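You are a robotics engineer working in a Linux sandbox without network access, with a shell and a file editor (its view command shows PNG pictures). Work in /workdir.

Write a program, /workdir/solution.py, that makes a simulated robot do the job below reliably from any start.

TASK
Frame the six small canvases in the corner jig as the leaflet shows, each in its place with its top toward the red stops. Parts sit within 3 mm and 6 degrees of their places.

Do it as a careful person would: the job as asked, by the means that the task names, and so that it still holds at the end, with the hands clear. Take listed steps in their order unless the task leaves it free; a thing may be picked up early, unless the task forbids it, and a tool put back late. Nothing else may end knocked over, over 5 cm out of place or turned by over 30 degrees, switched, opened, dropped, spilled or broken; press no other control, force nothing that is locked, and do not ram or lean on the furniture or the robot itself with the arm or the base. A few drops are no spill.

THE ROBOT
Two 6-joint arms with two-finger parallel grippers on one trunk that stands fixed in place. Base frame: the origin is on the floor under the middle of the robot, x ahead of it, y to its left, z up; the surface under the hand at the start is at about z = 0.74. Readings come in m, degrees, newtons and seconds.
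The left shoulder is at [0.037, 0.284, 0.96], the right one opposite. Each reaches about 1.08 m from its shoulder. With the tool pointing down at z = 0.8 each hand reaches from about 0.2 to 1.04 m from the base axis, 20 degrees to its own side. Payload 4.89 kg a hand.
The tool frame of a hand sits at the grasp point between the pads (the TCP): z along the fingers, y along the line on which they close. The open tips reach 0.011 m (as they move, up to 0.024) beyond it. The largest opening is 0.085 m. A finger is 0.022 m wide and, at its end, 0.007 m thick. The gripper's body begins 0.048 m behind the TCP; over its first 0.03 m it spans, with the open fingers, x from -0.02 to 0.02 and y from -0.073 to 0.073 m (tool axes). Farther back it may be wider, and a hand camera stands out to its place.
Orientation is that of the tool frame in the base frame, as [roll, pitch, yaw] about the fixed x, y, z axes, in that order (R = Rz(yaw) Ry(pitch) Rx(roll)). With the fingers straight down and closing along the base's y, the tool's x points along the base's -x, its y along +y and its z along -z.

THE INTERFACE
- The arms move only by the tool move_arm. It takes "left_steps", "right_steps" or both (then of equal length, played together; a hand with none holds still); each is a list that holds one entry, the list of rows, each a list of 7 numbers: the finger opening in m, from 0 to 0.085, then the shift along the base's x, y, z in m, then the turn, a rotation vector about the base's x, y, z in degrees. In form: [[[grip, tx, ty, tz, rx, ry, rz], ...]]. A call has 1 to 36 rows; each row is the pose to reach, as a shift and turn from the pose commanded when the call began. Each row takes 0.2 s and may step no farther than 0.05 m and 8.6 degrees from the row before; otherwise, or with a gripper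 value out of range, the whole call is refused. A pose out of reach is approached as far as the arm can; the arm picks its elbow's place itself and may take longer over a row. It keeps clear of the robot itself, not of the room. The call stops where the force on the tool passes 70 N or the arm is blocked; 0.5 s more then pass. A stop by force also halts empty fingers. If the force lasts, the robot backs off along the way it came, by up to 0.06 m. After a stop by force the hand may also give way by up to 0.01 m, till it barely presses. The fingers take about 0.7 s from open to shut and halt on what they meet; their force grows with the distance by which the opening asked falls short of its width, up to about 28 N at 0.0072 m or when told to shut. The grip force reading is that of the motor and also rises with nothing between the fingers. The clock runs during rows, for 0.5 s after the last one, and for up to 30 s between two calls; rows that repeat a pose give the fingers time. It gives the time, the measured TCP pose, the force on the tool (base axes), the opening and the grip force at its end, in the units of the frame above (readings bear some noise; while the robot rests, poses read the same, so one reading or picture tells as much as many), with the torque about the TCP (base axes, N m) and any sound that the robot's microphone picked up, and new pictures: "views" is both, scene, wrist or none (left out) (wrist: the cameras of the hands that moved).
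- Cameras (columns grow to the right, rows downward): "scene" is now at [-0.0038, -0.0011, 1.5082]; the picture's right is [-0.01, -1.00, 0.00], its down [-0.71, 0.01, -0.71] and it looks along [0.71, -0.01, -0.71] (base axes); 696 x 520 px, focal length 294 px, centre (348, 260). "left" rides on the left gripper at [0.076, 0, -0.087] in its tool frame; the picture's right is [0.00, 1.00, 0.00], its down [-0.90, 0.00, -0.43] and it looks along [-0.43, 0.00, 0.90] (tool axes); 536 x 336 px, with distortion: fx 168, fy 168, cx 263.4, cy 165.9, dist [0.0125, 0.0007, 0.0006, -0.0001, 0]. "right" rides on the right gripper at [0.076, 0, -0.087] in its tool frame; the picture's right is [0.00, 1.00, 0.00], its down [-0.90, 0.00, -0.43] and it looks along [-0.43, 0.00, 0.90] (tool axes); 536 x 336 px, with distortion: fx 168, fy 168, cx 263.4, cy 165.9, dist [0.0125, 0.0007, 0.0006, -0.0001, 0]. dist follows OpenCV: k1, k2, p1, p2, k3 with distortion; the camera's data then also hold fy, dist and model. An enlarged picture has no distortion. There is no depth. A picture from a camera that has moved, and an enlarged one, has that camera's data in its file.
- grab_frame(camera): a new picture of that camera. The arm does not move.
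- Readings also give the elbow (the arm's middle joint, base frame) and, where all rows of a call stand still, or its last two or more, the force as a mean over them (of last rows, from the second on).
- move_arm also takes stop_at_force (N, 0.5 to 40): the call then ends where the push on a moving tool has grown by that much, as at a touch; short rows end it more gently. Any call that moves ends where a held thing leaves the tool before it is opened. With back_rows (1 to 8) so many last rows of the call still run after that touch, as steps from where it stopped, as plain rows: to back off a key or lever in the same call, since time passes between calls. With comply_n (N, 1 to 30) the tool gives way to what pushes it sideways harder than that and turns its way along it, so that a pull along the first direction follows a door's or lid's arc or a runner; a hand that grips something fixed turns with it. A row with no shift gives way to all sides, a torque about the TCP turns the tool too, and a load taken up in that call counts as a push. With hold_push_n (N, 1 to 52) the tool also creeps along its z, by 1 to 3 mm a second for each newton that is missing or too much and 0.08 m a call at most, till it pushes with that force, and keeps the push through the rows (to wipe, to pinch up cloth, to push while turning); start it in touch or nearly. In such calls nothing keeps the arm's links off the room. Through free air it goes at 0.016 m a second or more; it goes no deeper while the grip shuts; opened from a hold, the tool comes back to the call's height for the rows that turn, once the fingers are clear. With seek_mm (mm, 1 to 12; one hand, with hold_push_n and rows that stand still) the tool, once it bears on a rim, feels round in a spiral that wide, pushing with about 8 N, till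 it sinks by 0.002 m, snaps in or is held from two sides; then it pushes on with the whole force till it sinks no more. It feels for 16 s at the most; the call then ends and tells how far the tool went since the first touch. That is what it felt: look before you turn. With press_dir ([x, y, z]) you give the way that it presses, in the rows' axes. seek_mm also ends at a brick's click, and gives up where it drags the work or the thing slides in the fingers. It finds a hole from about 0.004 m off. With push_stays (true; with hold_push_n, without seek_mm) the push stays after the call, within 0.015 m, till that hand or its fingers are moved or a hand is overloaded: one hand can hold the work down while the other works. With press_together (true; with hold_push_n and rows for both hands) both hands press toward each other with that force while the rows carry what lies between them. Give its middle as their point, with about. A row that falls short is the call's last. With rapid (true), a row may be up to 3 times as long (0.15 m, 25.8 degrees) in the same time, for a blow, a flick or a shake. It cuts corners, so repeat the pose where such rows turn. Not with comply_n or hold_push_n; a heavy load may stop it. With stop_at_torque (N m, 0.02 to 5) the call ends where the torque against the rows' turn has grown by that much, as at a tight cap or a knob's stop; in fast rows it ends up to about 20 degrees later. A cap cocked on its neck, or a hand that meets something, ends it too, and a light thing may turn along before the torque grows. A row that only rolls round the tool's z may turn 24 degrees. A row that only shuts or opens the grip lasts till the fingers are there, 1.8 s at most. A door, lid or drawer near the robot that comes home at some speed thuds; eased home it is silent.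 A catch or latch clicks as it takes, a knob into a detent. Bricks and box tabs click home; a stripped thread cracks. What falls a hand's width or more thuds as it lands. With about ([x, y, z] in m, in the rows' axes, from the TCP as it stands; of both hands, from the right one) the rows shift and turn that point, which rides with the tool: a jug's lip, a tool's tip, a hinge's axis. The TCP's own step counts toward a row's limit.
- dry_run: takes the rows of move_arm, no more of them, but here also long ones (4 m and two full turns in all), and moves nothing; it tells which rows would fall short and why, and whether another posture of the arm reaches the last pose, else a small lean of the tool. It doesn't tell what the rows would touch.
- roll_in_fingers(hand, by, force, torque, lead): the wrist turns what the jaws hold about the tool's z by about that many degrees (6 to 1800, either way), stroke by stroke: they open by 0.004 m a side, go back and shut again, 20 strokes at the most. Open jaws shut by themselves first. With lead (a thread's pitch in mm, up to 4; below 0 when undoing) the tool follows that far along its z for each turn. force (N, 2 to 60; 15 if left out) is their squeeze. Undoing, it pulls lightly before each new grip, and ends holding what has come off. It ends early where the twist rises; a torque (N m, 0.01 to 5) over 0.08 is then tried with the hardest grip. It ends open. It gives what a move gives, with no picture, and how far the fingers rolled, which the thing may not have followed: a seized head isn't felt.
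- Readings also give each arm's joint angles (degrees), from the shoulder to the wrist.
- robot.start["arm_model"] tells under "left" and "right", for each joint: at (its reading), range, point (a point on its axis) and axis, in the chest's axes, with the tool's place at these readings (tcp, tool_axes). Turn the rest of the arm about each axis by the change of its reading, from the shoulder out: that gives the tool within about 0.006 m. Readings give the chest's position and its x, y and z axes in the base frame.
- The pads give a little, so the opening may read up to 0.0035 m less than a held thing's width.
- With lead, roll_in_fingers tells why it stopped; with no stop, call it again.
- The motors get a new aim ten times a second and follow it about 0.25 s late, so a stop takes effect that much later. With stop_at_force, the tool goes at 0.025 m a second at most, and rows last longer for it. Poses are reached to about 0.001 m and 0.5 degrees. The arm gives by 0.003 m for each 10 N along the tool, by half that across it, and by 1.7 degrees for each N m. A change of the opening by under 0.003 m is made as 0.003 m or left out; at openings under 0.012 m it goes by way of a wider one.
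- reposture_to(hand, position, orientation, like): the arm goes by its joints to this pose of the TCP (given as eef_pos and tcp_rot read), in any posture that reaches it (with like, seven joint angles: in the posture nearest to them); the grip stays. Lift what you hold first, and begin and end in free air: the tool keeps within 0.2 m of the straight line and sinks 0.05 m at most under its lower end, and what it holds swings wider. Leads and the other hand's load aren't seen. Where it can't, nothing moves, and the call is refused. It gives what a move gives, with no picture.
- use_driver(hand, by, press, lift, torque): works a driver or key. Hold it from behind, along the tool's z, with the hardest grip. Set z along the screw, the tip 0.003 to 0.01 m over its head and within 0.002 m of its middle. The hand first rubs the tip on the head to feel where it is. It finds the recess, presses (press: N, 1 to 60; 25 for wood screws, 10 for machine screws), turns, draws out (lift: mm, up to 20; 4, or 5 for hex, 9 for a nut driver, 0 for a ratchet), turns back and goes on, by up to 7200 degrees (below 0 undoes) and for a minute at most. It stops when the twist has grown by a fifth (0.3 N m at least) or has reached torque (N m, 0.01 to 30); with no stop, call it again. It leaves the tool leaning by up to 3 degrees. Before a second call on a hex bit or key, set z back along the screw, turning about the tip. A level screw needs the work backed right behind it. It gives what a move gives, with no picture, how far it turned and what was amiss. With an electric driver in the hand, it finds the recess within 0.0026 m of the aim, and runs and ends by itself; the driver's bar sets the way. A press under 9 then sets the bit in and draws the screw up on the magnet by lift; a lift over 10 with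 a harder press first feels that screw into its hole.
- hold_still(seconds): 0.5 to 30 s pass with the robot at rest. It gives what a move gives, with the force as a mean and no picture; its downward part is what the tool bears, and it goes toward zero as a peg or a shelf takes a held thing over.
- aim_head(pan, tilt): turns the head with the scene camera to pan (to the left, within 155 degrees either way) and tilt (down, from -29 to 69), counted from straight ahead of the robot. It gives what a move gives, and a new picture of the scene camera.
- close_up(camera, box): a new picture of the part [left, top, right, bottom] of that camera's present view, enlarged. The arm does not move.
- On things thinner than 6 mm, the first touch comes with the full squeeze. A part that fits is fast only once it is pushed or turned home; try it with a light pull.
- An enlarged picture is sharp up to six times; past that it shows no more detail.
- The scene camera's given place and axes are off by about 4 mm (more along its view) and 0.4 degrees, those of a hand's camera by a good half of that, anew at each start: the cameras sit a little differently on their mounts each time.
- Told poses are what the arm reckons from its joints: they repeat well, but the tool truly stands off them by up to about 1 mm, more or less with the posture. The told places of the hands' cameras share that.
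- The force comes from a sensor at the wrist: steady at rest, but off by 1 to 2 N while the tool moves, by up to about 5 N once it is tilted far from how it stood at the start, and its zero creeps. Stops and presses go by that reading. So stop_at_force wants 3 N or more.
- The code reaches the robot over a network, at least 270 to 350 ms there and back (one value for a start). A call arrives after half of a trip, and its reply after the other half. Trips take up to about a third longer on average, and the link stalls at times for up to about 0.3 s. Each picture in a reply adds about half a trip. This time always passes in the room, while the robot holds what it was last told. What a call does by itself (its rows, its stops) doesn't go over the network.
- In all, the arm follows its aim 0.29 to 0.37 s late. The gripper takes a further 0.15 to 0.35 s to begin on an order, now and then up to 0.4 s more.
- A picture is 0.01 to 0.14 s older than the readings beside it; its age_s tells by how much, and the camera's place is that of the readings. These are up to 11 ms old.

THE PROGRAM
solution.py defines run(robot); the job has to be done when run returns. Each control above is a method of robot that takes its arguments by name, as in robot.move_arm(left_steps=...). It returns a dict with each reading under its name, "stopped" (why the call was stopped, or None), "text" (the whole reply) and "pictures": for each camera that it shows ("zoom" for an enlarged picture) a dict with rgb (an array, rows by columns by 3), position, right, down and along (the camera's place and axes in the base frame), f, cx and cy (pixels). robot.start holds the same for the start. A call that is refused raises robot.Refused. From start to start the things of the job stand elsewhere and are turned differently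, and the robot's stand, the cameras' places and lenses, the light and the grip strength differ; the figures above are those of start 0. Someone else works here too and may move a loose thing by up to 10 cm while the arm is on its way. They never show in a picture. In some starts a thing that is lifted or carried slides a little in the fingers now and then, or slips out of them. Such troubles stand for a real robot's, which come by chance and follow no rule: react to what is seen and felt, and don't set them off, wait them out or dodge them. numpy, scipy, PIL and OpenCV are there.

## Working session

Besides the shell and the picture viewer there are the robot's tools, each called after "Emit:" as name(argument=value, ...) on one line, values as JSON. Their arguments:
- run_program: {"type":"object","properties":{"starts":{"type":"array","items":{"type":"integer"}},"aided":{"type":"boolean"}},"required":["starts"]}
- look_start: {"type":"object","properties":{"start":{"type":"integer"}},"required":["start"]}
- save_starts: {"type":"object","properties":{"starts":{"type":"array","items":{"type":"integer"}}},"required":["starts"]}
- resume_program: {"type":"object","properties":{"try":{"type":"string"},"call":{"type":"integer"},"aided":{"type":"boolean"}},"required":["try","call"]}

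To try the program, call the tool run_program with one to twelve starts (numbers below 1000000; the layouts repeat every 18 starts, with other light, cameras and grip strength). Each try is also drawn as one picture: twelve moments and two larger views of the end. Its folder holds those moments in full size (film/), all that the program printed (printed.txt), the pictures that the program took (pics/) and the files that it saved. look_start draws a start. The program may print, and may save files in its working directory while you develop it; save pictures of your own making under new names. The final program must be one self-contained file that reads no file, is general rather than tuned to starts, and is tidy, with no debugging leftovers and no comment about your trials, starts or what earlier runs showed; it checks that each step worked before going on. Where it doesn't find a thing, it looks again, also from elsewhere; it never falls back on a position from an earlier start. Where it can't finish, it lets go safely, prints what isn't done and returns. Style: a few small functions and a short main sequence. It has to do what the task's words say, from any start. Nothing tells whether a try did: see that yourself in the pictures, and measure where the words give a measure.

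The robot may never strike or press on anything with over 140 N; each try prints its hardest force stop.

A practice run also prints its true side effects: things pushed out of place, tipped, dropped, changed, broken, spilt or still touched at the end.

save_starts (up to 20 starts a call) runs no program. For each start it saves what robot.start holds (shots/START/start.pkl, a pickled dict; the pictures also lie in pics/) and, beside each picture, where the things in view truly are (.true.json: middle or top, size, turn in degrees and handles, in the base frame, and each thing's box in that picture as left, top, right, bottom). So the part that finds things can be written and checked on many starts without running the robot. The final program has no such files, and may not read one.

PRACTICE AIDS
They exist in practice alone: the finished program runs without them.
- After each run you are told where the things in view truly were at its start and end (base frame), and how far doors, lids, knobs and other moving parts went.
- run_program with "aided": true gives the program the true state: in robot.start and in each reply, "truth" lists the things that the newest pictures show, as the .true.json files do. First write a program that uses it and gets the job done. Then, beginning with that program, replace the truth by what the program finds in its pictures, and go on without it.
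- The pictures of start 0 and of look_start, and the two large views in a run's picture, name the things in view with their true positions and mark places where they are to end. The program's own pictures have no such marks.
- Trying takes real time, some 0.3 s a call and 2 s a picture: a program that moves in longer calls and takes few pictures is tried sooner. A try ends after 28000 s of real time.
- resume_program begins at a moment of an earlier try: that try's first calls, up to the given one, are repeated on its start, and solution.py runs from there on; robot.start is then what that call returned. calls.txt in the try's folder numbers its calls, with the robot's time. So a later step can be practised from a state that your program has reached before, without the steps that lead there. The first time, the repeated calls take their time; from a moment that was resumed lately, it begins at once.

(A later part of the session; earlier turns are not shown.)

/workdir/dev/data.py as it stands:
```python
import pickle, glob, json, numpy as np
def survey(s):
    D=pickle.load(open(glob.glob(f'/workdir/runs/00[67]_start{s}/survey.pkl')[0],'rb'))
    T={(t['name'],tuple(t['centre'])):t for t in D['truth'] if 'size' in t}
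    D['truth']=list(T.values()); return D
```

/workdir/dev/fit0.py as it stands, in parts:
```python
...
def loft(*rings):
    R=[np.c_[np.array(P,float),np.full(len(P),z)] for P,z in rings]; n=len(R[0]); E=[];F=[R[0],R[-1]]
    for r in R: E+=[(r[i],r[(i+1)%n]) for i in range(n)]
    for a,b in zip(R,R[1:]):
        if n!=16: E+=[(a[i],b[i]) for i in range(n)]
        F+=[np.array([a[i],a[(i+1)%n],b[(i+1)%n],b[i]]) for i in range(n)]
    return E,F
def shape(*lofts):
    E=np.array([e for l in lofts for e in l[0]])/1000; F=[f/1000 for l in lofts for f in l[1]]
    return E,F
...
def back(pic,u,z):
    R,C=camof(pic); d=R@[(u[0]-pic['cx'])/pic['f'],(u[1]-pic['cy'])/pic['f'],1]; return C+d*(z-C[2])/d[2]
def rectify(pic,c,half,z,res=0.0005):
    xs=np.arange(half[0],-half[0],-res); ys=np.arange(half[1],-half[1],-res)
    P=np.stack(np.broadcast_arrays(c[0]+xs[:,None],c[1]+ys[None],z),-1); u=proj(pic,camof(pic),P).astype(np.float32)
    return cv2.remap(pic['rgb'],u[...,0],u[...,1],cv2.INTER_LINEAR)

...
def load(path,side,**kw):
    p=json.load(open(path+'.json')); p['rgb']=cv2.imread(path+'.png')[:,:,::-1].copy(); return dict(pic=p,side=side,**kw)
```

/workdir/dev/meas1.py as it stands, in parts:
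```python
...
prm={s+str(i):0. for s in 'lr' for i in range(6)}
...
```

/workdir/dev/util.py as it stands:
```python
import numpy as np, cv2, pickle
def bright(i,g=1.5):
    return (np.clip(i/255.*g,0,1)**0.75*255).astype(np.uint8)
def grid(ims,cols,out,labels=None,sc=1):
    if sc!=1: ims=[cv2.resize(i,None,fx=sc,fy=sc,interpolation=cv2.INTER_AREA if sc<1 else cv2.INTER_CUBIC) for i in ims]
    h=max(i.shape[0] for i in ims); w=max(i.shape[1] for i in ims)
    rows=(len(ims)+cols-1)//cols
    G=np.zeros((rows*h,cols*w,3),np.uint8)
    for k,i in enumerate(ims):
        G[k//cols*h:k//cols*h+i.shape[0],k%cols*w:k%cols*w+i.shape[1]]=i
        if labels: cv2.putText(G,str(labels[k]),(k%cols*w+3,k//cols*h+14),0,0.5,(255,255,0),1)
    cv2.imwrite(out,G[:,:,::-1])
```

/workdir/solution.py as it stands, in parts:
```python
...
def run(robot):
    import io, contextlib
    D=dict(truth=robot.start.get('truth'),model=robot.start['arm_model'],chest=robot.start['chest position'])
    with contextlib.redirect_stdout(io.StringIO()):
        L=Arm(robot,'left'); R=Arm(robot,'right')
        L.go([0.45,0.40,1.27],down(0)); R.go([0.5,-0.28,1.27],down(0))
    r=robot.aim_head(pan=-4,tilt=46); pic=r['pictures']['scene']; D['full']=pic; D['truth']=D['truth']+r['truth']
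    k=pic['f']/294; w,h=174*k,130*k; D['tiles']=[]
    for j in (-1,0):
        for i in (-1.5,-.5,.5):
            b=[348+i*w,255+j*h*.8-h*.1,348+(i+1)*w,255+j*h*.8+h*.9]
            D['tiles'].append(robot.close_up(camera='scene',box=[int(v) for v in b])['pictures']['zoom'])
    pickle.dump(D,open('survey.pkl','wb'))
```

View /workdir/dev/g.png

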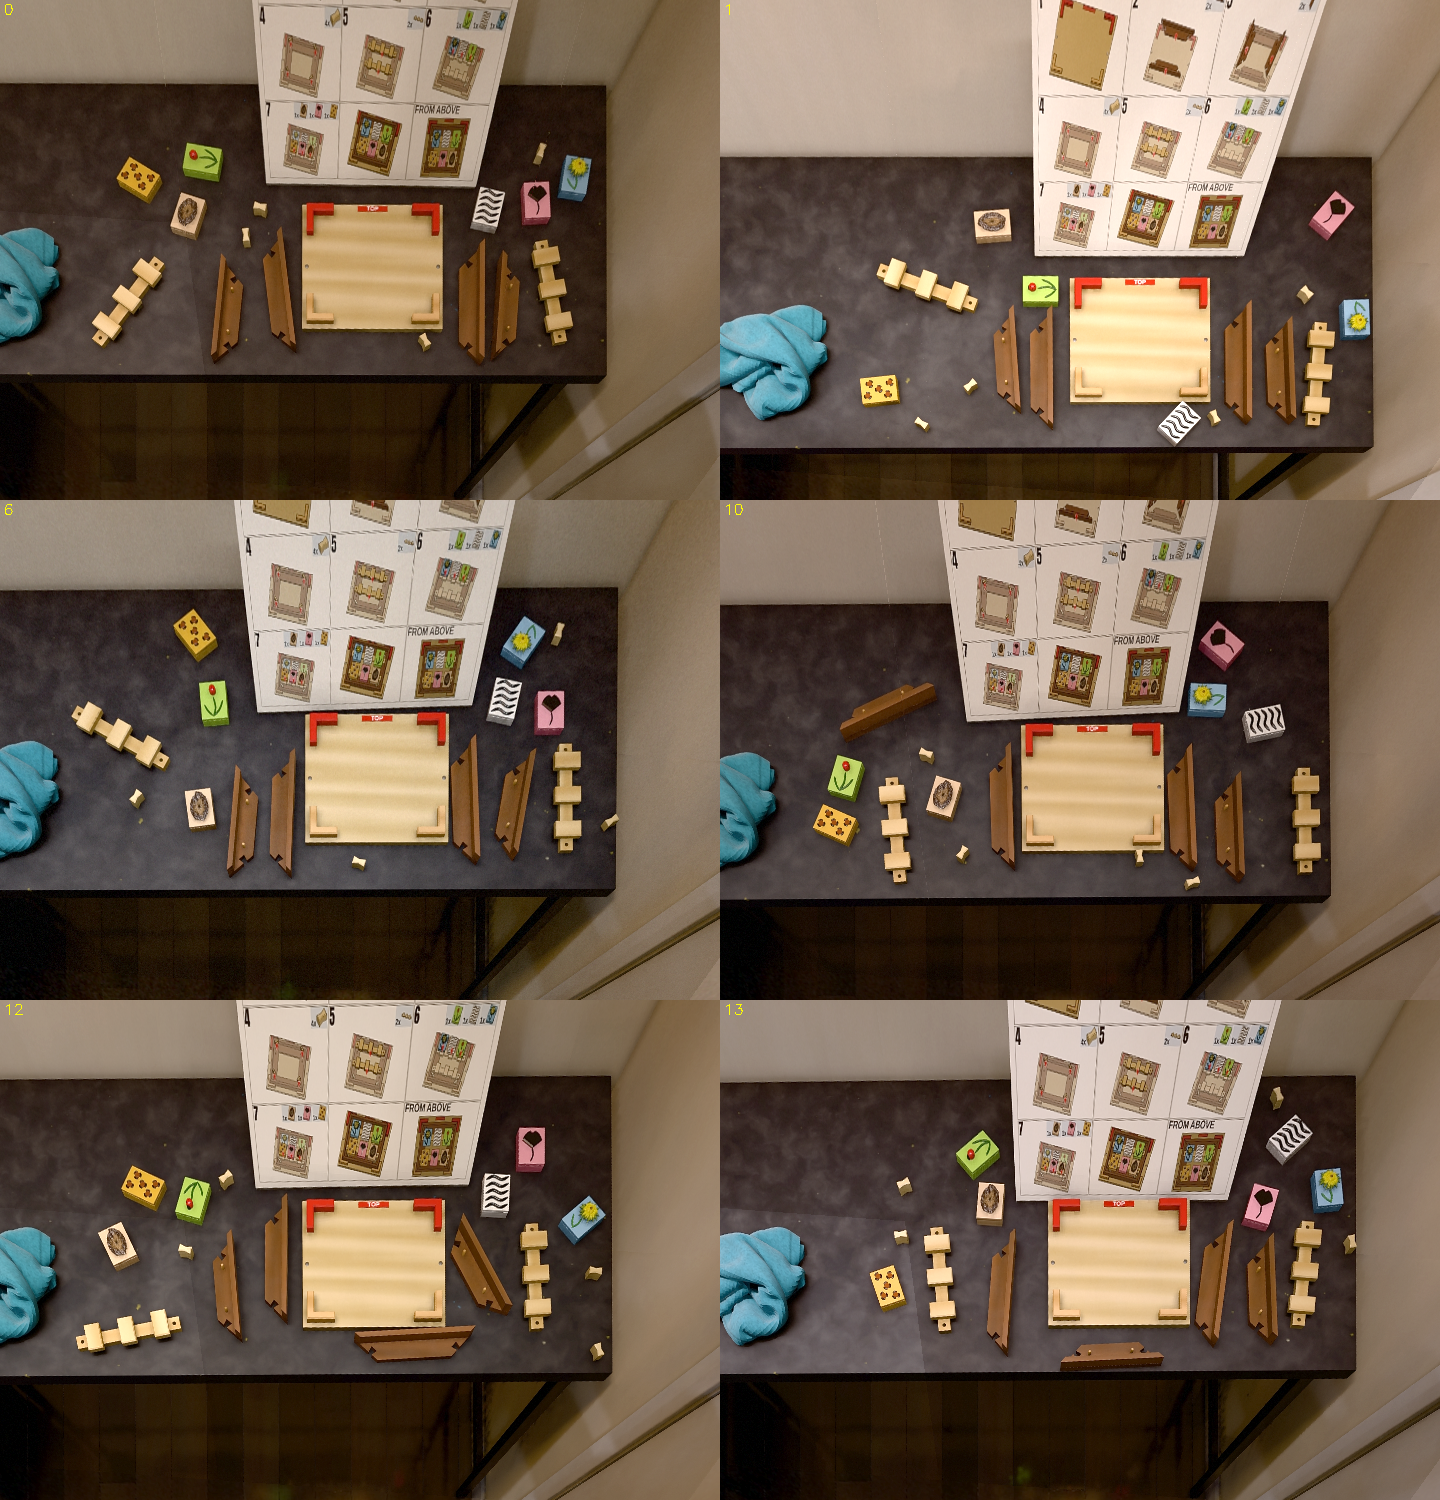

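```bash
cd /workdir/dev
python3 - <<'EOF'
from fit0 import *
from data import *
p=load('../runs/002_start0/pics/001_zoom','x')['pic']
BL,BR=back(p,(49,497),0.741),back(p,(639,499),0.741); print(BL,BR,np.linalg.norm(BL-BR))
for z in np.arange(0.9,1.1,0.02):
    a,b=back(p,(39,52),z),back(p,(668,52),z); print(round(z,2),a.round(3),b.round(3),np.linalg.norm(a-b).round(4))
# table edges per layout
for s in range(18):
    D=survey(s); im=rectify(D['full'],(0.8,-0.08),(0.5,0.72),0.74,0.002).astype(float).sum(2)
    g=cv2.GaussianBlur(im,(0,0),1)
    xb=1.3-0.002*(np.argmin(np.diff(np.median(g[:,40:200],axis=1))[:250])+.5)
    r0=int((1.3-xb)/0.002)
    yr=0.64-0.002*(np.argmax(np.diff(np.median(g[r0+10:r0+270],axis=0))[560:])+560.5)
    T=D['truth']
    print(s,'back',round(xb,3),'right',round(yr,3),'min gap',round(min(t['centre'][1] for t in T)-yr,3), 'far gap',round(xb-max(t['centre'][0] for t in T),3), D['tiles'][0]['rgb'].shape,round(D['tiles'][0]['f']))
EOF
```

```text
[0.93395512 0.10851096 0.741     ] [ 0.92616098 -0.30999845  0.741     ] 0.4185819773546251
0.9 [1.295 0.126 0.9  ] [ 1.289 -0.374  0.9  ] 0.4997
0.92 [1.253 0.122 0.92 ] [ 1.246 -0.361  0.92 ] 0.4833
0.94 [1.21  0.118 0.94 ] [ 1.204 -0.349  0.94 ] 0.4668
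0.96 [1.167 0.114 0.96 ] [ 1.161 -0.337  0.96 ] 0.4504
0.98 [1.124 0.109 0.98 ] [ 1.119 -0.325  0.98 ] 0.434
1.0 [1.082 0.105 1.   ] [ 1.076 -0.312  1.   ] 0.4175
1.02 [1.039 0.101 1.02 ] [ 1.034 -0.3    1.02 ] 0.4011
1.04 [0.996 0.097 1.04 ] [ 0.991 -0.288  1.04 ] 0.3847
1.06 [0.954 0.093 1.06 ] [ 0.949 -0.276  1.06 ] 0.3682
1.08 [0.911 0.088 1.08 ] [ 0.906 -0.263  1.08 ] 0.3518
1.1 [0.868 0.084 1.1  ] [ 0.864 -0.251  1.1  ] 0.3354
0 back 1.133 right -0.571 min gap 0.061 far gap 0.14 (520, 696, 3) 1174
1 back 0.985 right -0.663 min gap 0.027 far gap 0.119 (520, 696, 3) 1174
2 back 1.103 right -0.575 min gap 0.016 far gap 0.12 (520, 696, 3) 1171
3 back 1.137 right -0.579 min gap 0.039 far gap 0.092 (520, 696, 3) 1175
4 back 0.985 right -0.577 min gap 0.034 far gap 0.149 (520, 696, 3) 1175
5 back 1.117 right -0.633 min gap 0.041 far gap 0.089 (520, 696, 3) 1179
6 back 1.121 right -0.593 min gap 0.032 far gap 0.127 (520, 696, 3) 1173
7 back 1.041 right -0.625 min gap 0.033 far gap 0.083 (520, 696, 3) 1175
8 back 1.101 right -0.581 min gap 0.054 far gap 0.134 (520, 696, 3) 1174
9 back 1.149 right -0.569 min gap 0.023 far gap 0.103 (520, 696, 3) 1175
10 back 1.091 right -0.577 min gap 0.054 far gap 0.095 (520, 696, 3) 1172
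11 back 1.079 right -0.567 min gap 0.038 far gap 0.09 (520, 696, 3) 1174
12 back 1.143 right -0.583 min gap 0.04 far gap 0.154 (520, 696, 3) 1171
13 back 1.139 right -0.631 min gap 0.02 far gap 0.05 (520, 696, 3) 1173
14 back 0.983 right -0.679 min gap 0.042 far gap 0.134 (520, 696, 3) 1173
15 back 1.073 right -0.567 min gap 0.051 far gap 0.091 (520, 696, 3) 1176
16 back 1.177 right -0.575 min gap 0.021 far gap 0.104 (520, 696, 3) 1177
17 back 0.991 right -0.577 min gap 0.037 far gap 0.164 (520, 696, 3) 1173
```

```bash
cd /workdir/dev
cat > meas5.py <<'EOF'
from meas2 import *
prm.update(pickle.load(open('prm2.pkl','rb')))
VG=[dict(d,obj='G%d'%i) for i,d in enumerate(D) if d['tag']=='grip']
def mg(p,v):
    o=v['obj']; L=[]
    for s in (1,-1):
        y0=p[o+'w']/2; P=np.array([[p['fx']+11,y0],[p['fx']+11,y0+p['fth']],[p['fx']-11,y0+p['fth']],[p['fx']-11,y0]])*[1,s]+[0,p['fy']]
        L.append(loft((P,p[o+'t']-p['fl']),(P,p[o+'t']-p['fc']),(P*[1-p['fd']/11,1],p[o+'t'])))
    E,F=shape(*L); f=lambda X:X@v['R'].T+v['p']
    return f(E),[f(x) for x in F]
prm.update(fx=0,fy=0,fth=7.5,fl=37.5,fc=2,fd=1)
for v,t in zip(VG,(11,20,23,24,24)): prm[v['obj']+'w']=v['w']*1000; prm[v['obj']+'t']=t; print(v['w'])
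fit(VG,mg,prm,['fx','fy']+[v['obj']+'t' for v in VG],Ls=(8,6))
o=fit(VG,mg,prm,['fx','fy','fth','fl','fc','fd']+[v['obj']+c for v in VG for c in 'tw'],Ls=(6,4,3,2))
grid([cv2.resize(bright(i[y:y+150,x:x+125],2),None,fx=3,fy=3,interpolation=cv2.INTER_CUBIC) for i,x,y in [(o[0],30,110),(o[0],375,110),(o[1],110,90),(o[3],205,90)]],4,'g.png')
EOF
python3 meas5.py
```

```text
0.0852
0.0499
0.03
0.0139
0.0
rms 1.868 med 1.056 834 {'fx': -1.41, 'fy': -0.39, 'G23t': 11.04, 'G24t': 20.77, 'G25t': 23.68, 'G26t': 24.25, 'G27t': 23.9}
rms 0.553 med 0.312 712 {'fx': -1.27, 'fy': -0.34, 'fth': 6.66, 'fl': 37.64, 'fc': 3.21, 'fd': 3.38, 'G23t': 11.3, 'G23w': 85.94, 'G24t': 21.41, 'G24w': 50.63, 'G25t': 23.99, 'G25w': 30.34, 'G26t': 24.51, 'G26w': 14.3, 'G27t': 24.01, 'G27w': -1.64}
```

View /workdir/dev/g.png

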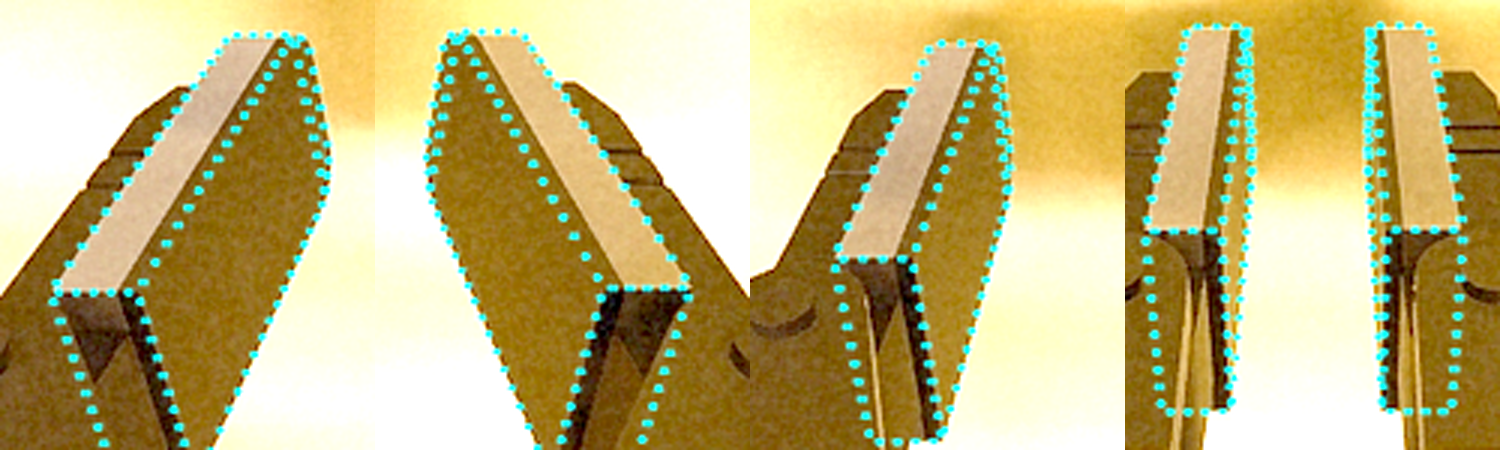

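```bash
cd /workdir/dev
cat > p1_shapes.py <<'EOF'
"""Frames six small canvases in the corner jig, in the order of the leaflet.

The head camera finds the parts. Each is then measured by a hand camera, picked up,
measured again in the fingers over its seat, lowered until it bears, and checked.
Poses are 4 x 4 matrices in the base frame, in metres; outlines are given in mm.
"""
import itertools
from collections import namedtuple

import cv2
import numpy as np
from scipy import fft, ndimage, optimize
from scipy.spatial.transform import Rotation

MM = 0.001
DEG = np.pi / 180
TABLE_Z = 0.74
PLATE = 0.008


class Setback(Exception):
    """A step did not work, but may be tried anew."""


# ---------------------------------------------------------------- geometry

def pose(x=0.0, y=0.0, z=0.0, yaw=0.0):
    """A level pose; yaw in degrees."""
    c, s = np.cos(yaw * DEG), np.sin(yaw * DEG)
    return np.array([[c, -s, 0, x], [s, c, 0, y], [0, 0, 1, z], [0, 0, 0, 1.0]])


def turn(x=0.0, y=0.0, z=0.0):
    """A rotation vector in degrees, as a pose."""
    return twist([0, 0, 0, x * DEG, y * DEG, z * DEG])


def twist(step):
    """A shift followed by a rotation vector in radians, as a pose."""
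    result = pose(*step[:3])
    result[:3, :3] = cv2.Rodrigues(np.array(step[3:], float))[0]
    return result


def untwist(T):
    return np.r_[T[:3, 3], Rotation.from_matrix(T[:3, :3]).as_rotvec()]


def inv(T):
    return np.linalg.inv(T)


def apply(T, points):
    return np.asarray(points) @ T[:3, :3].T + T[:3, 3]


def yaw_of(T):
    return np.arctan2(T[1, 0], T[0, 0]) / DEG


def wrap(degrees):
    return (degrees + 180) % 360 - 180


def unit(vectors):
    return vectors / (np.linalg.norm(vectors, axis=-1, keepdims=True) + 1e-12)


def leeway(x=0.0, y=0.0, z=0.0, rx=0.0, ry=0.0, rz=0.0):
    """How far a pose may be off along and about its axes, given in mm and degrees."""
    return np.array([x * MM, y * MM, z * MM, rx * DEG, ry * DEG, rz * DEG])


# ---------------------------------------------------------------- shapes

def rectangle(half_x, half_y, x=0.0, y=0.0):
    return np.array([[1, 1], [-1, 1], [-1, -1], [1, -1]]) * [half_x, half_y] + np.array([x, y], float)


def circle(radius, x, y):
    angles = np.arange(16) * np.pi / 8
    return np.c_[np.cos(angles), np.sin(angles)] * radius + [x, y]


def inset(outline, by):
    sides = unit(np.roll(outline, -1, 0) - outline)
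    inward = np.sign(cv2.contourArea(np.float32(outline), True)) * sides[:, ::-1] * [-1, 1]
    before = np.roll(inward, 1, 0)
    return outline + by * (inward + before) / (1 + np.sum(inward * before, 1))[:, None]


def prism(outline, bottom, top):
    return [(outline, bottom), (outline, top)]


class Shape:
    """A solid made of lofts, each a list of (outline, height) rings."""

    def __init__(self, *lofts, spacing=2.0):
        edges, self.faces = [], []
        for loft in lofts:
            rings = [np.c_[outline, np.full(len(outline), z)] * MM for outline, z in loft]
            self.faces += [rings[0], rings[-1]]
            for ring in rings:
                edges += zip(ring, np.roll(ring, -1, 0))
            for low, high in zip(rings, rings[1:]):
                self.faces += list(np.stack([low, np.roll(low, -1, 0), np.roll(high, -1, 0), high], 1))
                if len(low) < 16:
                    edges += zip(low, high)
        self.points, self.tangents = sample_edges(edges, spacing * MM)
        self.corners = np.unique(np.vstack(self.faces), axis=0)
        self.triangles = np.array([f[[0, i, i + 1]] for f in self.faces for i in range(1, len(f) - 1)])
        self.face_starts = np.cumsum([0] + [len(f) - 2 for f in self.faces[:-1]])

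    def hides(self, points, eye):
        """Which points lie behind the solid, seen from the eye (all in its own frame)."""
        a, b, c = np.float32(self.triangles - eye).transpose(1, 0, 2)
        rays = np.float32(points - eye)
        u, v, w = rays @ np.cross(a, b).T, rays @ np.cross(b, c).T, rays @ np.cross(c, a).T
        share = np.sum(a * np.cross(b, c), 1) / (u + v + w + 1e-20)
        limit = 1 - 0.3 * MM / np.linalg.norm(rays, axis=1, keepdims=True)
        hits = (np.sign(u) == np.sign(v)) & (np.sign(u) == np.sign(w)) & (share > 0) & (share < limit)
        return np.logical_xor.reduceat(hits, self.face_starts, axis=1).any(1)


def sample_edges(edges, spacing):
    points, tangents = [], []
    for a, b in edges:
        count = max(1, round(np.linalg.norm(b - a) / spacing))
        points.append(a + np.outer((np.arange(count) + 0.5) / count, b - a))
        tangents.append(np.tile(unit(b - a), (count, 1)))
    return np.vstack(points), np.vstack(tangents)


# A grip: its place on the part (mm), the direction across the jaws' line of closing
# (degrees), the width between the jaws and the lowest and highest place of the tips (mm).
Grip = namedtuple("Grip", "x y yaw width low high")
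# A kind of part: top_outlines are (outline, height) seen from above; it looks alike
# after a turn by period degrees.
Kind = namedtuple("Kind", "name shape top_outlines period grips")


def bar_kind(name, half_length, pegs):
    along, into = np.array([-1, -1]) / 2 ** 0.5, np.array([-1, 1]) / 2 ** 0.5
    notch = np.array([half_length - 30, -8]) + np.array(
        [-4.3 * along, -7.0 * along + 12.2 * into, 7.0 * along + 12.2 * into, 4.3 * along])
    end = np.vstack([[half_length - 10, 12], notch, [half_length - 44, -22]])
    flange = np.vstack([end, end[::-1] * [-1, 1]])
    rim = np.array([[half_length, 22], [-half_length, 22], [10 - half_length, 12], [half_length - 10, 12]])
    pins = [[(circle(3, x, -3), 8), (circle(3, x, -3), 13), (circle(2, x, -3), 15.5)] for x in pegs]
    shape = Shape(prism(flange, 0, 8), prism(rim, 0, 24), *pins, spacing=2.5)
    return Kind(name, shape, [(flange, 8), (rim, 24)], 360, [Grip(0, 17, 0, 10, 10, 18)])


def key_kind():
    bow = np.array([[12, 6.8], [0, 4.05], [-12, 6.8], [-12, -6.8], [0, -4.05], [12, -6.8]])
    shape = Shape([(inset(bow, 1.3), 0), (bow, 1.3), (bow, 13.7), (inset(bow, 1.3), 15)], spacing=0.8)
    grips = [Grip(0, 0, 0, 13.6, 8, 10), Grip(0, 0, 90, 24, 8, 10)]
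    return Kind("bow tie key", shape, [(bow, 13.7)], 180, grips)


def batten_kind():
    strip, pads = rectangle(103, 12), [rectangle(14.7, 24.7, x) for x in (-66, 0, 66)]
    holes = [[(circle(3.6, x, 0), 8)] for x in (-92, 92)]
    blocks = [[(pad, 8), (pad, 14), (inset(pad, 1.5), 16)] for pad in pads]
    shape = Shape(prism(strip, 0, 8), *blocks, *holes, spacing=2.5)
    grips = [Grip(0, 0, 0, 49.4, 4, 10), Grip(0, 0, 90, 29.4, 9, 11)]
    return Kind("batten", shape, [(strip, 8)] + [(pad, 14) for pad in pads], 180, grips)


def canvas_kind():
    face = rectangle(25, 35)
    grips = [Grip(0, 0, 90, 50, 4, 9), Grip(0, 0, 0, 70, 4, 9)]
    return Kind("canvas", Shape(prism(face, 0, 14), spacing=1.5), [(face, 14)], 180, grips)


def jig_kind():
    """The origin lies on the plate, x points to the red stops."""
    plate, label = rectangle(124, 140), rectangle(5.6, 30, 115.3)
    corner = np.array([[0, 0], [0, -40], [14, -40], [14, 14], [-40, 14], [-40, 0]]) + [101.6, 117.6]
    stops = [corner * signs for signs in itertools.product((1, -1), repeat=2)]
    blocks = [[(stop, 0), (stop, 8.7), (inset(stop, 1.5), 12)] for stop in stops]
    shape = Shape(prism(plate, -PLATE / MM, 0), [(label, 0)], *blocks, spacing=3)
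    return Kind("jig", shape, [(plate, 0)] + [(stop, 9) for stop in stops], 180, [])


def tip_reach(opening):
    """How far the finger tips lie beyond the TCP."""
    return np.interp(opening / MM, [14, 30, 50, 70, 85], [24.1, 23.5, 20.8, 16.2, 11]) * MM


def finger_pads(opening):
    tip, half = tip_reach(opening) / MM, opening / MM / 2
    pads = [rectangle(11, 3.3, 0, side * (half + 3.3)) for side in (1, -1)]
    return [[(pad, tip - 37.6), (pad, tip - 3.2), (pad * [0.7, 1], tip)] for pad in pads]


def gripper_shape(opening):
    """What the gripper hides from its own camera, in the tool frame."""
    tip, half = tip_reach(opening) / MM, opening / MM / 2
    links = [[(rectangle(20, 32, 0, side * 43), -70), (rectangle(14, 14, 0, side * (half + 14)), tip - 40),
              (rectangle(8, 6, 0, side * (half + 7)), tip - 14)] for side in (1, -1)]
    return Shape(*finger_pads(opening), *links, prism(rectangle(32, 40), -120, -48), spacing=50)


LONG_BAR = bar_kind("long bar", 116.8, [])
SHORT_BAR = bar_kind("short bar", 100.8, [-42, 42])
KEY, BATTEN, CANVAS, JIG = key_kind(), batten_kind(), canvas_kind(), jig_kind()
# The leaflet leans back; its origin is the middle of its foot.
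LEAFLET = Shape([(rectangle(0.5, 210), 0), (rectangle(0.5, 210, 148.5), 257)], spacing=6)

# The leaflet's steps: what goes where in the jig, as (kind, motif, seat).
STEPS = [
    [(LONG_BAR, None, pose(side * 0.079, 0, 0, -90 * side)) for side in (1, -1)],
    [(SHORT_BAR, None, pose(0, side * 0.095, 0, 90 - 90 * side)) for side in (1, -1)],
    [(KEY, None, pose(x * 0.071, y * 0.087, 0, -45 * x * y)) for x in (1, -1) for y in (1, -1)],
    [(BATTEN, None, pose(side * 0.042, 0, 0.008, 90)) for side in (1, -1)],
    [(CANVAS, motif, pose(0.042, y, 0.016, -90))
     for motif, y in (("dandelion", 0.066), ("zebra", 0), ("ladybird", -0.066))],
    [(CANVAS, motif, pose(-0.042, y, 0.016, -90))
     for motif, y in (("leopard", 0.066), ("ginkgo", 0), ("knot", -0.066))],
]

EOF
cat > p2_vision.py <<'EOF'

# ---------------------------------------------------------------- pictures

class View:
    """A picture without distortion, and the pose of its camera."""

    def __init__(self, picture, correction=np.eye(4)):
        camera = pose(*picture["position"])
        axes = np.array([picture["right"], picture["down"], picture["along"]]).T
        camera[:3, :3] = Rotation.from_matrix(axes).as_matrix()
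        self.camera = camera @ correction
        self.rgb, self.f = picture["rgb"], picture["f"]
        self.centre = np.array([picture["cx"], picture["cy"]]) - 0.5
        self.size = np.array(self.rgb.shape[1::-1])
        self.tone = cv2.GaussianBlur(np.sqrt(self.rgb + np.float32(4)), (0, 0), 0.8)
        self.blockers = []

    def project(self, points):
        local = apply(inv(self.camera), points)
        return local[..., :2] / np.maximum(local[..., 2:], 1e-3) * self.f + self.centre

    def shows(self, points, blockers=()):
        pixels = self.project(points)
        seen = np.all((pixels > 2) & (pixels < self.size - 3), axis=1)
        for shape, at in [*blockers, *self.blockers]:
            if seen.any():
                back = inv(at)
                seen[seen] = ~shape.hides(apply(back, points[seen]), apply(back, self.camera[:3, 3]))
        return seen

    def tones_at(self, pixels):
        return cv2.remap(self.tone, np.float32(pixels), None, cv2.INTER_LINEAR, borderMode=cv2.BORDER_REPLICATE)

    def colours_at(self, points):
        return self.tones_at(self.project(points)[None])[0] ** 2

    def from_above(self, xs, ys, z):
        """The picture laid on the plane at height z; rows go with x, columns with y."""
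        return self.tones_at(self.project(np.stack(np.broadcast_arrays(xs[:, None], ys, z), -1)))


def stitch(tiles):
    """Joins enlarged pictures that were taken from one place into one picture."""
    f = tiles[0]["f"]
    corners = [(np.array([[0, 0], t["rgb"].shape[1::-1]]) - [t["cx"], t["cy"]]) * f / t["f"] for t in tiles]
    low, high = np.min(corners, (0, 1)), np.max(corners, (0, 1))
    rgb = np.zeros((*np.int32(high - low)[::-1], 3), np.uint8)
    for tile, (corner, _) in zip(tiles, corners):
        scale = f / tile["f"]
        matrix = np.c_[np.eye(2) * scale, corner - low + (scale - 1) / 2]
        cv2.warpAffine(tile["rgb"], matrix, rgb.shape[1::-1], rgb, cv2.INTER_CUBIC, cv2.BORDER_TRANSPARENT)
    return dict(tiles[0], rgb=rgb, cx=-low[0], cy=-low[1])


# ---------------------------------------------------------------- fitting a shape to a picture

def edge_samples(view, shape, at, pivot, blockers):
    """Pixels on the shape's visible edges, their normals, and how a twist moves them across."""
    points = apply(at, shape.points)
    seen = view.shows(points, [(shape, at), *blockers])
    points, tangents = points[seen], shape.tangents[seen] @ at[:3, :3].T
    pixels = view.project(points)
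    normals = unit(view.project(points + tangents * 1e-4) - pixels)[:, ::-1] * [-1, 1]
    moved = [view.project(apply(pivot @ twist(step) @ inv(pivot), points)) for step in np.eye(6) * 1e-5]
    return pixels, normals, np.sum((np.array(moved) - pixels) * normals, 2).T / 1e-5


def edges_across(view, pixels, normals, reach):
    """Strength (0 to 1) and exact offset of the edges within reach of each pixel, at half-pixel steps."""
    offsets = np.arange(-2 * reach - 2, 2 * reach + 3) / 2
    lines = pixels[:, None] + normals[:, None] * offsets[:, None]
    tones = sum(view.tones_at(lines + normals[:, None, ::-1] * [-s, s]) for s in (-2.4, -0.8, 0.8, 2.4)) / 4
    slope = np.linalg.norm(tones[:, 2:] - tones[:, :-2], axis=2)
    before, here, after = slope[:, :-2], slope[:, 1:-1], slope[:, 2:]
    strength = np.where((here > before) & (here >= after), here ** 2 / (here ** 2 + 0.4 ** 2), 0)
    return np.float32(strength), offsets[2:-2] + 0.25 * (before - after) / (before - 2 * here + after - 1e-6)


def search_step(view, pixels, normals, jacobian, basis):
    """Tries a grid of twists within the basis; gives the best, a narrower basis and the grid's pitch."""
    _, effects, axes = np.linalg.svd(jacobian @ basis / len(pixels) ** 0.5, full_matrices=False)
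    basis, pitch = basis @ axes.T, 0.4
    while np.prod(2 * np.round(effects / pitch) + 1) > 3000:
        pitch *= 1.1
    grids = [np.arange(-n, n + 1) * pitch / (e + 1e-9) for e, n in zip(effects, np.round(effects / pitch))]
    trials = np.stack(np.meshgrid(*grids), -1).reshape(-1, len(grids))
    shifts = np.float32(trials) @ np.float32(jacobian @ basis).T
    reach = int(min(np.abs(shifts).max() + 3 * pitch + 2, 250))
    width = 2 * int(2 * pitch) + 3
    strength = cv2.blur(cv2.dilate(edges_across(view, pixels, normals, reach)[0], np.ones((1, width))), (width, 1))
    columns = np.clip(np.rint(2 * (shifts + reach)), 0, 4 * reach).astype(int)
    scores = strength[np.arange(len(pixels)), columns].mean(1) - 0.005 * np.sum(trials ** 2, 1)
    return basis @ trials[scores.argmax()], basis * np.minimum(1, 3 * pitch / (effects + 1e-9)), pitch


def fit(view, shape, guess, span, blockers=(), pivot=np.eye(4)):
    """The pose within span of the guess at which the shape's edges lie on the picture's, and a score
    from 0 to 1. The span holds along and about the pivot, a frame fixed in the shape."""
    at, basis, pitch = guess, np.diag(span)[:, span > 0], np.inf
    for _ in range(8):
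        pixels, normals, jacobian = edge_samples(view, shape, at, at @ pivot, blockers)
        if len(pixels) < 12:
            return guess, 0.0
        if pitch < 0.7:
            break
        step, basis, pitch = search_step(view, pixels, normals, jacobian, basis)
        at = at @ pivot @ twist(step) @ inv(pivot)
    strength, offsets = edges_across(view, pixels, normals, 4)
    moved = untwist(inv(guess @ pivot) @ at @ pivot) / (span + 1e-9) * (span > 0)
    jacobian, step, rows = jacobian * span, np.zeros(6), np.arange(len(pixels))
    for tolerance in (1.5, 1.0, 0.7, 0.7, 0.7):
        support = strength * np.exp(-0.5 * ((offsets - (jacobian @ step)[:, None]) / tolerance) ** 2)
        best = support.argmax(1)
        weighted = jacobian.T * support[rows, best]
        step = np.linalg.solve(weighted @ jacobian + 4 * np.eye(6), weighted @ offsets[rows, best] - 4 * moved)
    return at @ pivot @ twist(step * span) @ inv(pivot), float(support.max(1).mean())


# ---------------------------------------------------------------- finding things on the table

class Finder:
    """Slides the top outlines of a kind over a picture that is laid flat on the table."""
    CELL = 2 * MM

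    def __init__(self, view, low, high, floor=TABLE_Z):
        self.view, self.low, self.floor, self.spectra = view, np.array(low), floor, {}
        self.size = [fft.next_fast_len(int(n)) for n in (np.array(high) - low) / self.CELL]

    def spectrum(self, height):
        """Of the edges in a plane: complex numbers whose angle is twice that of the edge."""
        if height not in self.spectra:
            xs, ys = [a + (np.arange(2 * n) - 0.5) * self.CELL / 2 for a, n in zip(self.low, self.size)]
            along_x, along_y = np.gradient(self.view.from_above(xs, ys, self.floor + height * MM), axis=(0, 1))
            field = np.sum((along_x + 1j * along_y) ** 2, 2)
            field = (field / (np.abs(field) + 0.3 ** 2)).reshape(self.size[0], 2, -1, 2).mean((1, 3))
            self.spectra[height] = fft.fft2(np.complex64(ndimage.gaussian_filter(field, 0.7)))
        return self.spectra[height]

    def scores(self, outlines, yaw):
        total, rotation = 0, pose(yaw=yaw)[:2, :2]
        for height, (points, tangents) in outlines.items():
            template = np.zeros(self.size, np.complex64)
            cells = np.rint(points @ rotation.T * MM / self.CELL).astype(int) % self.size
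            np.add.at(template, tuple(cells.T), -(tangents @ rotation.T @ [1, 1j]) ** 2)
            total = total + self.spectrum(height) * fft.fft2(template).conj()
        return fft.ifft2(total).real / sum(len(points) for points, _ in outlines.values())

    def candidates(self, kind, count, allowed=None):
        """The likeliest level poses of a kind, best first."""
        edges = {}
        for outline, height in kind.top_outlines:
            edges.setdefault(height, []).extend(zip(outline, np.roll(outline, -1, 0)))
        outlines = {height: sample_edges(sides, 1.0) for height, sides in edges.items()}
        radius = np.linalg.norm(kind.shape.corners[:, :2], axis=1).max()
        best, yaws = np.full(self.size, -1.0), np.zeros(self.size)
        for yaw in np.arange(0, kind.period, 0.005 / radius / DEG):
            scores = self.scores(outlines, yaw)
            yaws[scores > best] = yaw
            best = np.maximum(best, scores)
        cells = np.argwhere(best == ndimage.maximum_filter(best, 5))
        cells = cells[np.argsort(-best[tuple(cells.T)])]
        poses = (pose(*(self.low + cell * self.CELL), self.floor, yaws[tuple(cell)]) for cell in cells)
        return list(itertools.islice(filter(allowed, poses), count))


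def footprint(shape, at):
    return cv2.convexHull(np.float32(apply(at, shape.corners)[:, :2] / MM))


def overlap(outline, other):
    """The share of a footprint that another one covers."""
    return cv2.intersectConvexConvex(outline, other)[0] / cv2.contourArea(outline)


def find_table(view):
    """The corners (near right, far left) of the dark table top's part that the arms reach."""
    xs, ys = np.arange(0.25, 1.35, 2 * MM), np.arange(-0.85, 0.6, 2 * MM)
    light = view.from_above(xs, ys, TABLE_Z).sum(2)
    profile = np.median(light[:, (ys > 0.25) & (ys < 0.55)], axis=1)
    back = np.argmax(np.diff(profile) * (xs[1:] > 0.85))
    front = np.argmax(np.diff(profile) * (np.abs(xs[back] - xs[1:] - 0.58) < 0.1))
    right = np.argmin(np.diff(np.median(light[front:back], axis=0)) * (ys[1:] < -0.45))
    return np.array([xs[front], ys[right]]) + MM, np.array([xs[back], ys[-1]]) + MM


def find_jig(view, low, high):
    guesses = Finder(view, low, high, TABLE_Z + PLATE).candidates(JIG, 2)
    at, score = max((fit(view, JIG.shape, guess, leeway(5, 5, rz=3)) for guess in guesses), key=lambda f: f[1])
    stops = np.array([[0.108, y, 0.012] for y in (-0.124, -0.1, 0.1, 0.124)])

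    def redness(turned):
        colours = view.colours_at(apply(turned, stops))
        return np.median(colours[:, 0] / colours[:, 1])
    return max(at, at @ pose(yaw=180), key=redness), score


def find_leaflet(view, jig):
    guess = jig @ pose(0.16, 0, -PLATE)
    return fit(view, LEAFLET, guess, leeway(70, 130, rz=8))


def find_parts(view, finder, wanted, taken):
    """(kind, pose, score) of the parts on the table, at most wanted[kind.name] of each; taken lists
    the footprints where none can lie."""
    found, taken = [], list(taken)
    for kinds in ([LONG_BAR, SHORT_BAR, BATTEN], [CANVAS], [KEY]):
        fits = []
        for kind in filter(lambda k: wanted[k.name], kinds):
            def is_free(at):
                return all(overlap(footprint(kind.shape, at), other) < 0.25 for other in taken)
            for guess in finder.candidates(kind, 2 * wanted[kind.name] + 6, is_free):
                fits.append((kind, *fit(view, kind.shape, guess, leeway(4, 4, 3, rz=20 if kind is KEY else 5))))
        for kind, at, score in sorted(fits, key=lambda f: -f[2]):
            outline = footprint(kind.shape, at)
            if (score > 0.25 and sum(k is kind for k, _, _ in found) < wanted[kind.name]
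                    and all(overlap(outline, other) < 0.25 for other in taken)):
                found.append((kind, at, score))
                taken.append(outline)
    return found

EOF
cat > t_survey.py <<'EOF'
import time, sys
exec(open('p1_shapes.py').read()+open('p2_vision.py').read())
from data import *; from util import *
wanted={'long bar':3,'short bar':3,'batten':3,'canvas':7,'bow tie key':5}
for s in map(int,sys.argv[1:]):
    D=survey(s); t0=time.time(); full=View(D['full']); v=View(stitch(D['tiles']))
    low,high=find_table(full); jig,sj=find_jig(v,low,high); lf,sl=find_leaflet(full,jig)
    shadow=apply(lf,LEAFLET.corners); eye=v.camera[:3,3]; shadow=eye+(shadow-eye)*((TABLE_Z-eye[2])/(shadow[:,2:]-eye[2]))
    taken=[footprint(JIG.shape,jig),cv2.convexHull(np.float32(shadow[:,:2]/MM))]
    F=find_parts(v,Finder(v,low-.03,high+.03),wanted,taken)
    print(s,'table',low.round(3),high.round(3),'jig',jig[:2,3].round(3),round(yaw_of(jig),1),round(sj,2),'leaf',(inv(jig)@lf)[:2,3].round(3),round(yaw_of(lf),1),round(sl,2),'t',round(time.time()-t0,1))
    out={};n=0
    for k,at,sc in F:
        t=min(D['truth'],key=lambda t:np.linalg.norm(at[:2,3]-t['centre'][:2])); d=np.linalg.norm(at[:2,3]-t['centre'][:2])
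        ok=d<0.025 and k.name.split()[0] in t['name']; n+=ok
        out.setdefault(k.name[:4],[]).append('%.2f'%sc+('' if ok else '!'))
    print('   ',n,out)
EOF
python3 t_survey.py 0 1 2 3 4 5 6 7 8 9 10 11 12 13 14 15 16 17
```

```text
Traceback (most recent call last):
  File "/workdir/dev/t_survey.py", line 7, in <module>
    low,high=find_table(full); jig,sj=find_jig(v,low,high); lf,sl=find_leaflet(full,jig)
                                      ~~~~~~~~^^^^^^^^^^^^
  File "<string>", line 410, in find_jig
  File "<string>", line 386, in candidates
ValueError: The truth value of an array with more than one element is ambiguous. Use a.any() or a.all()
```

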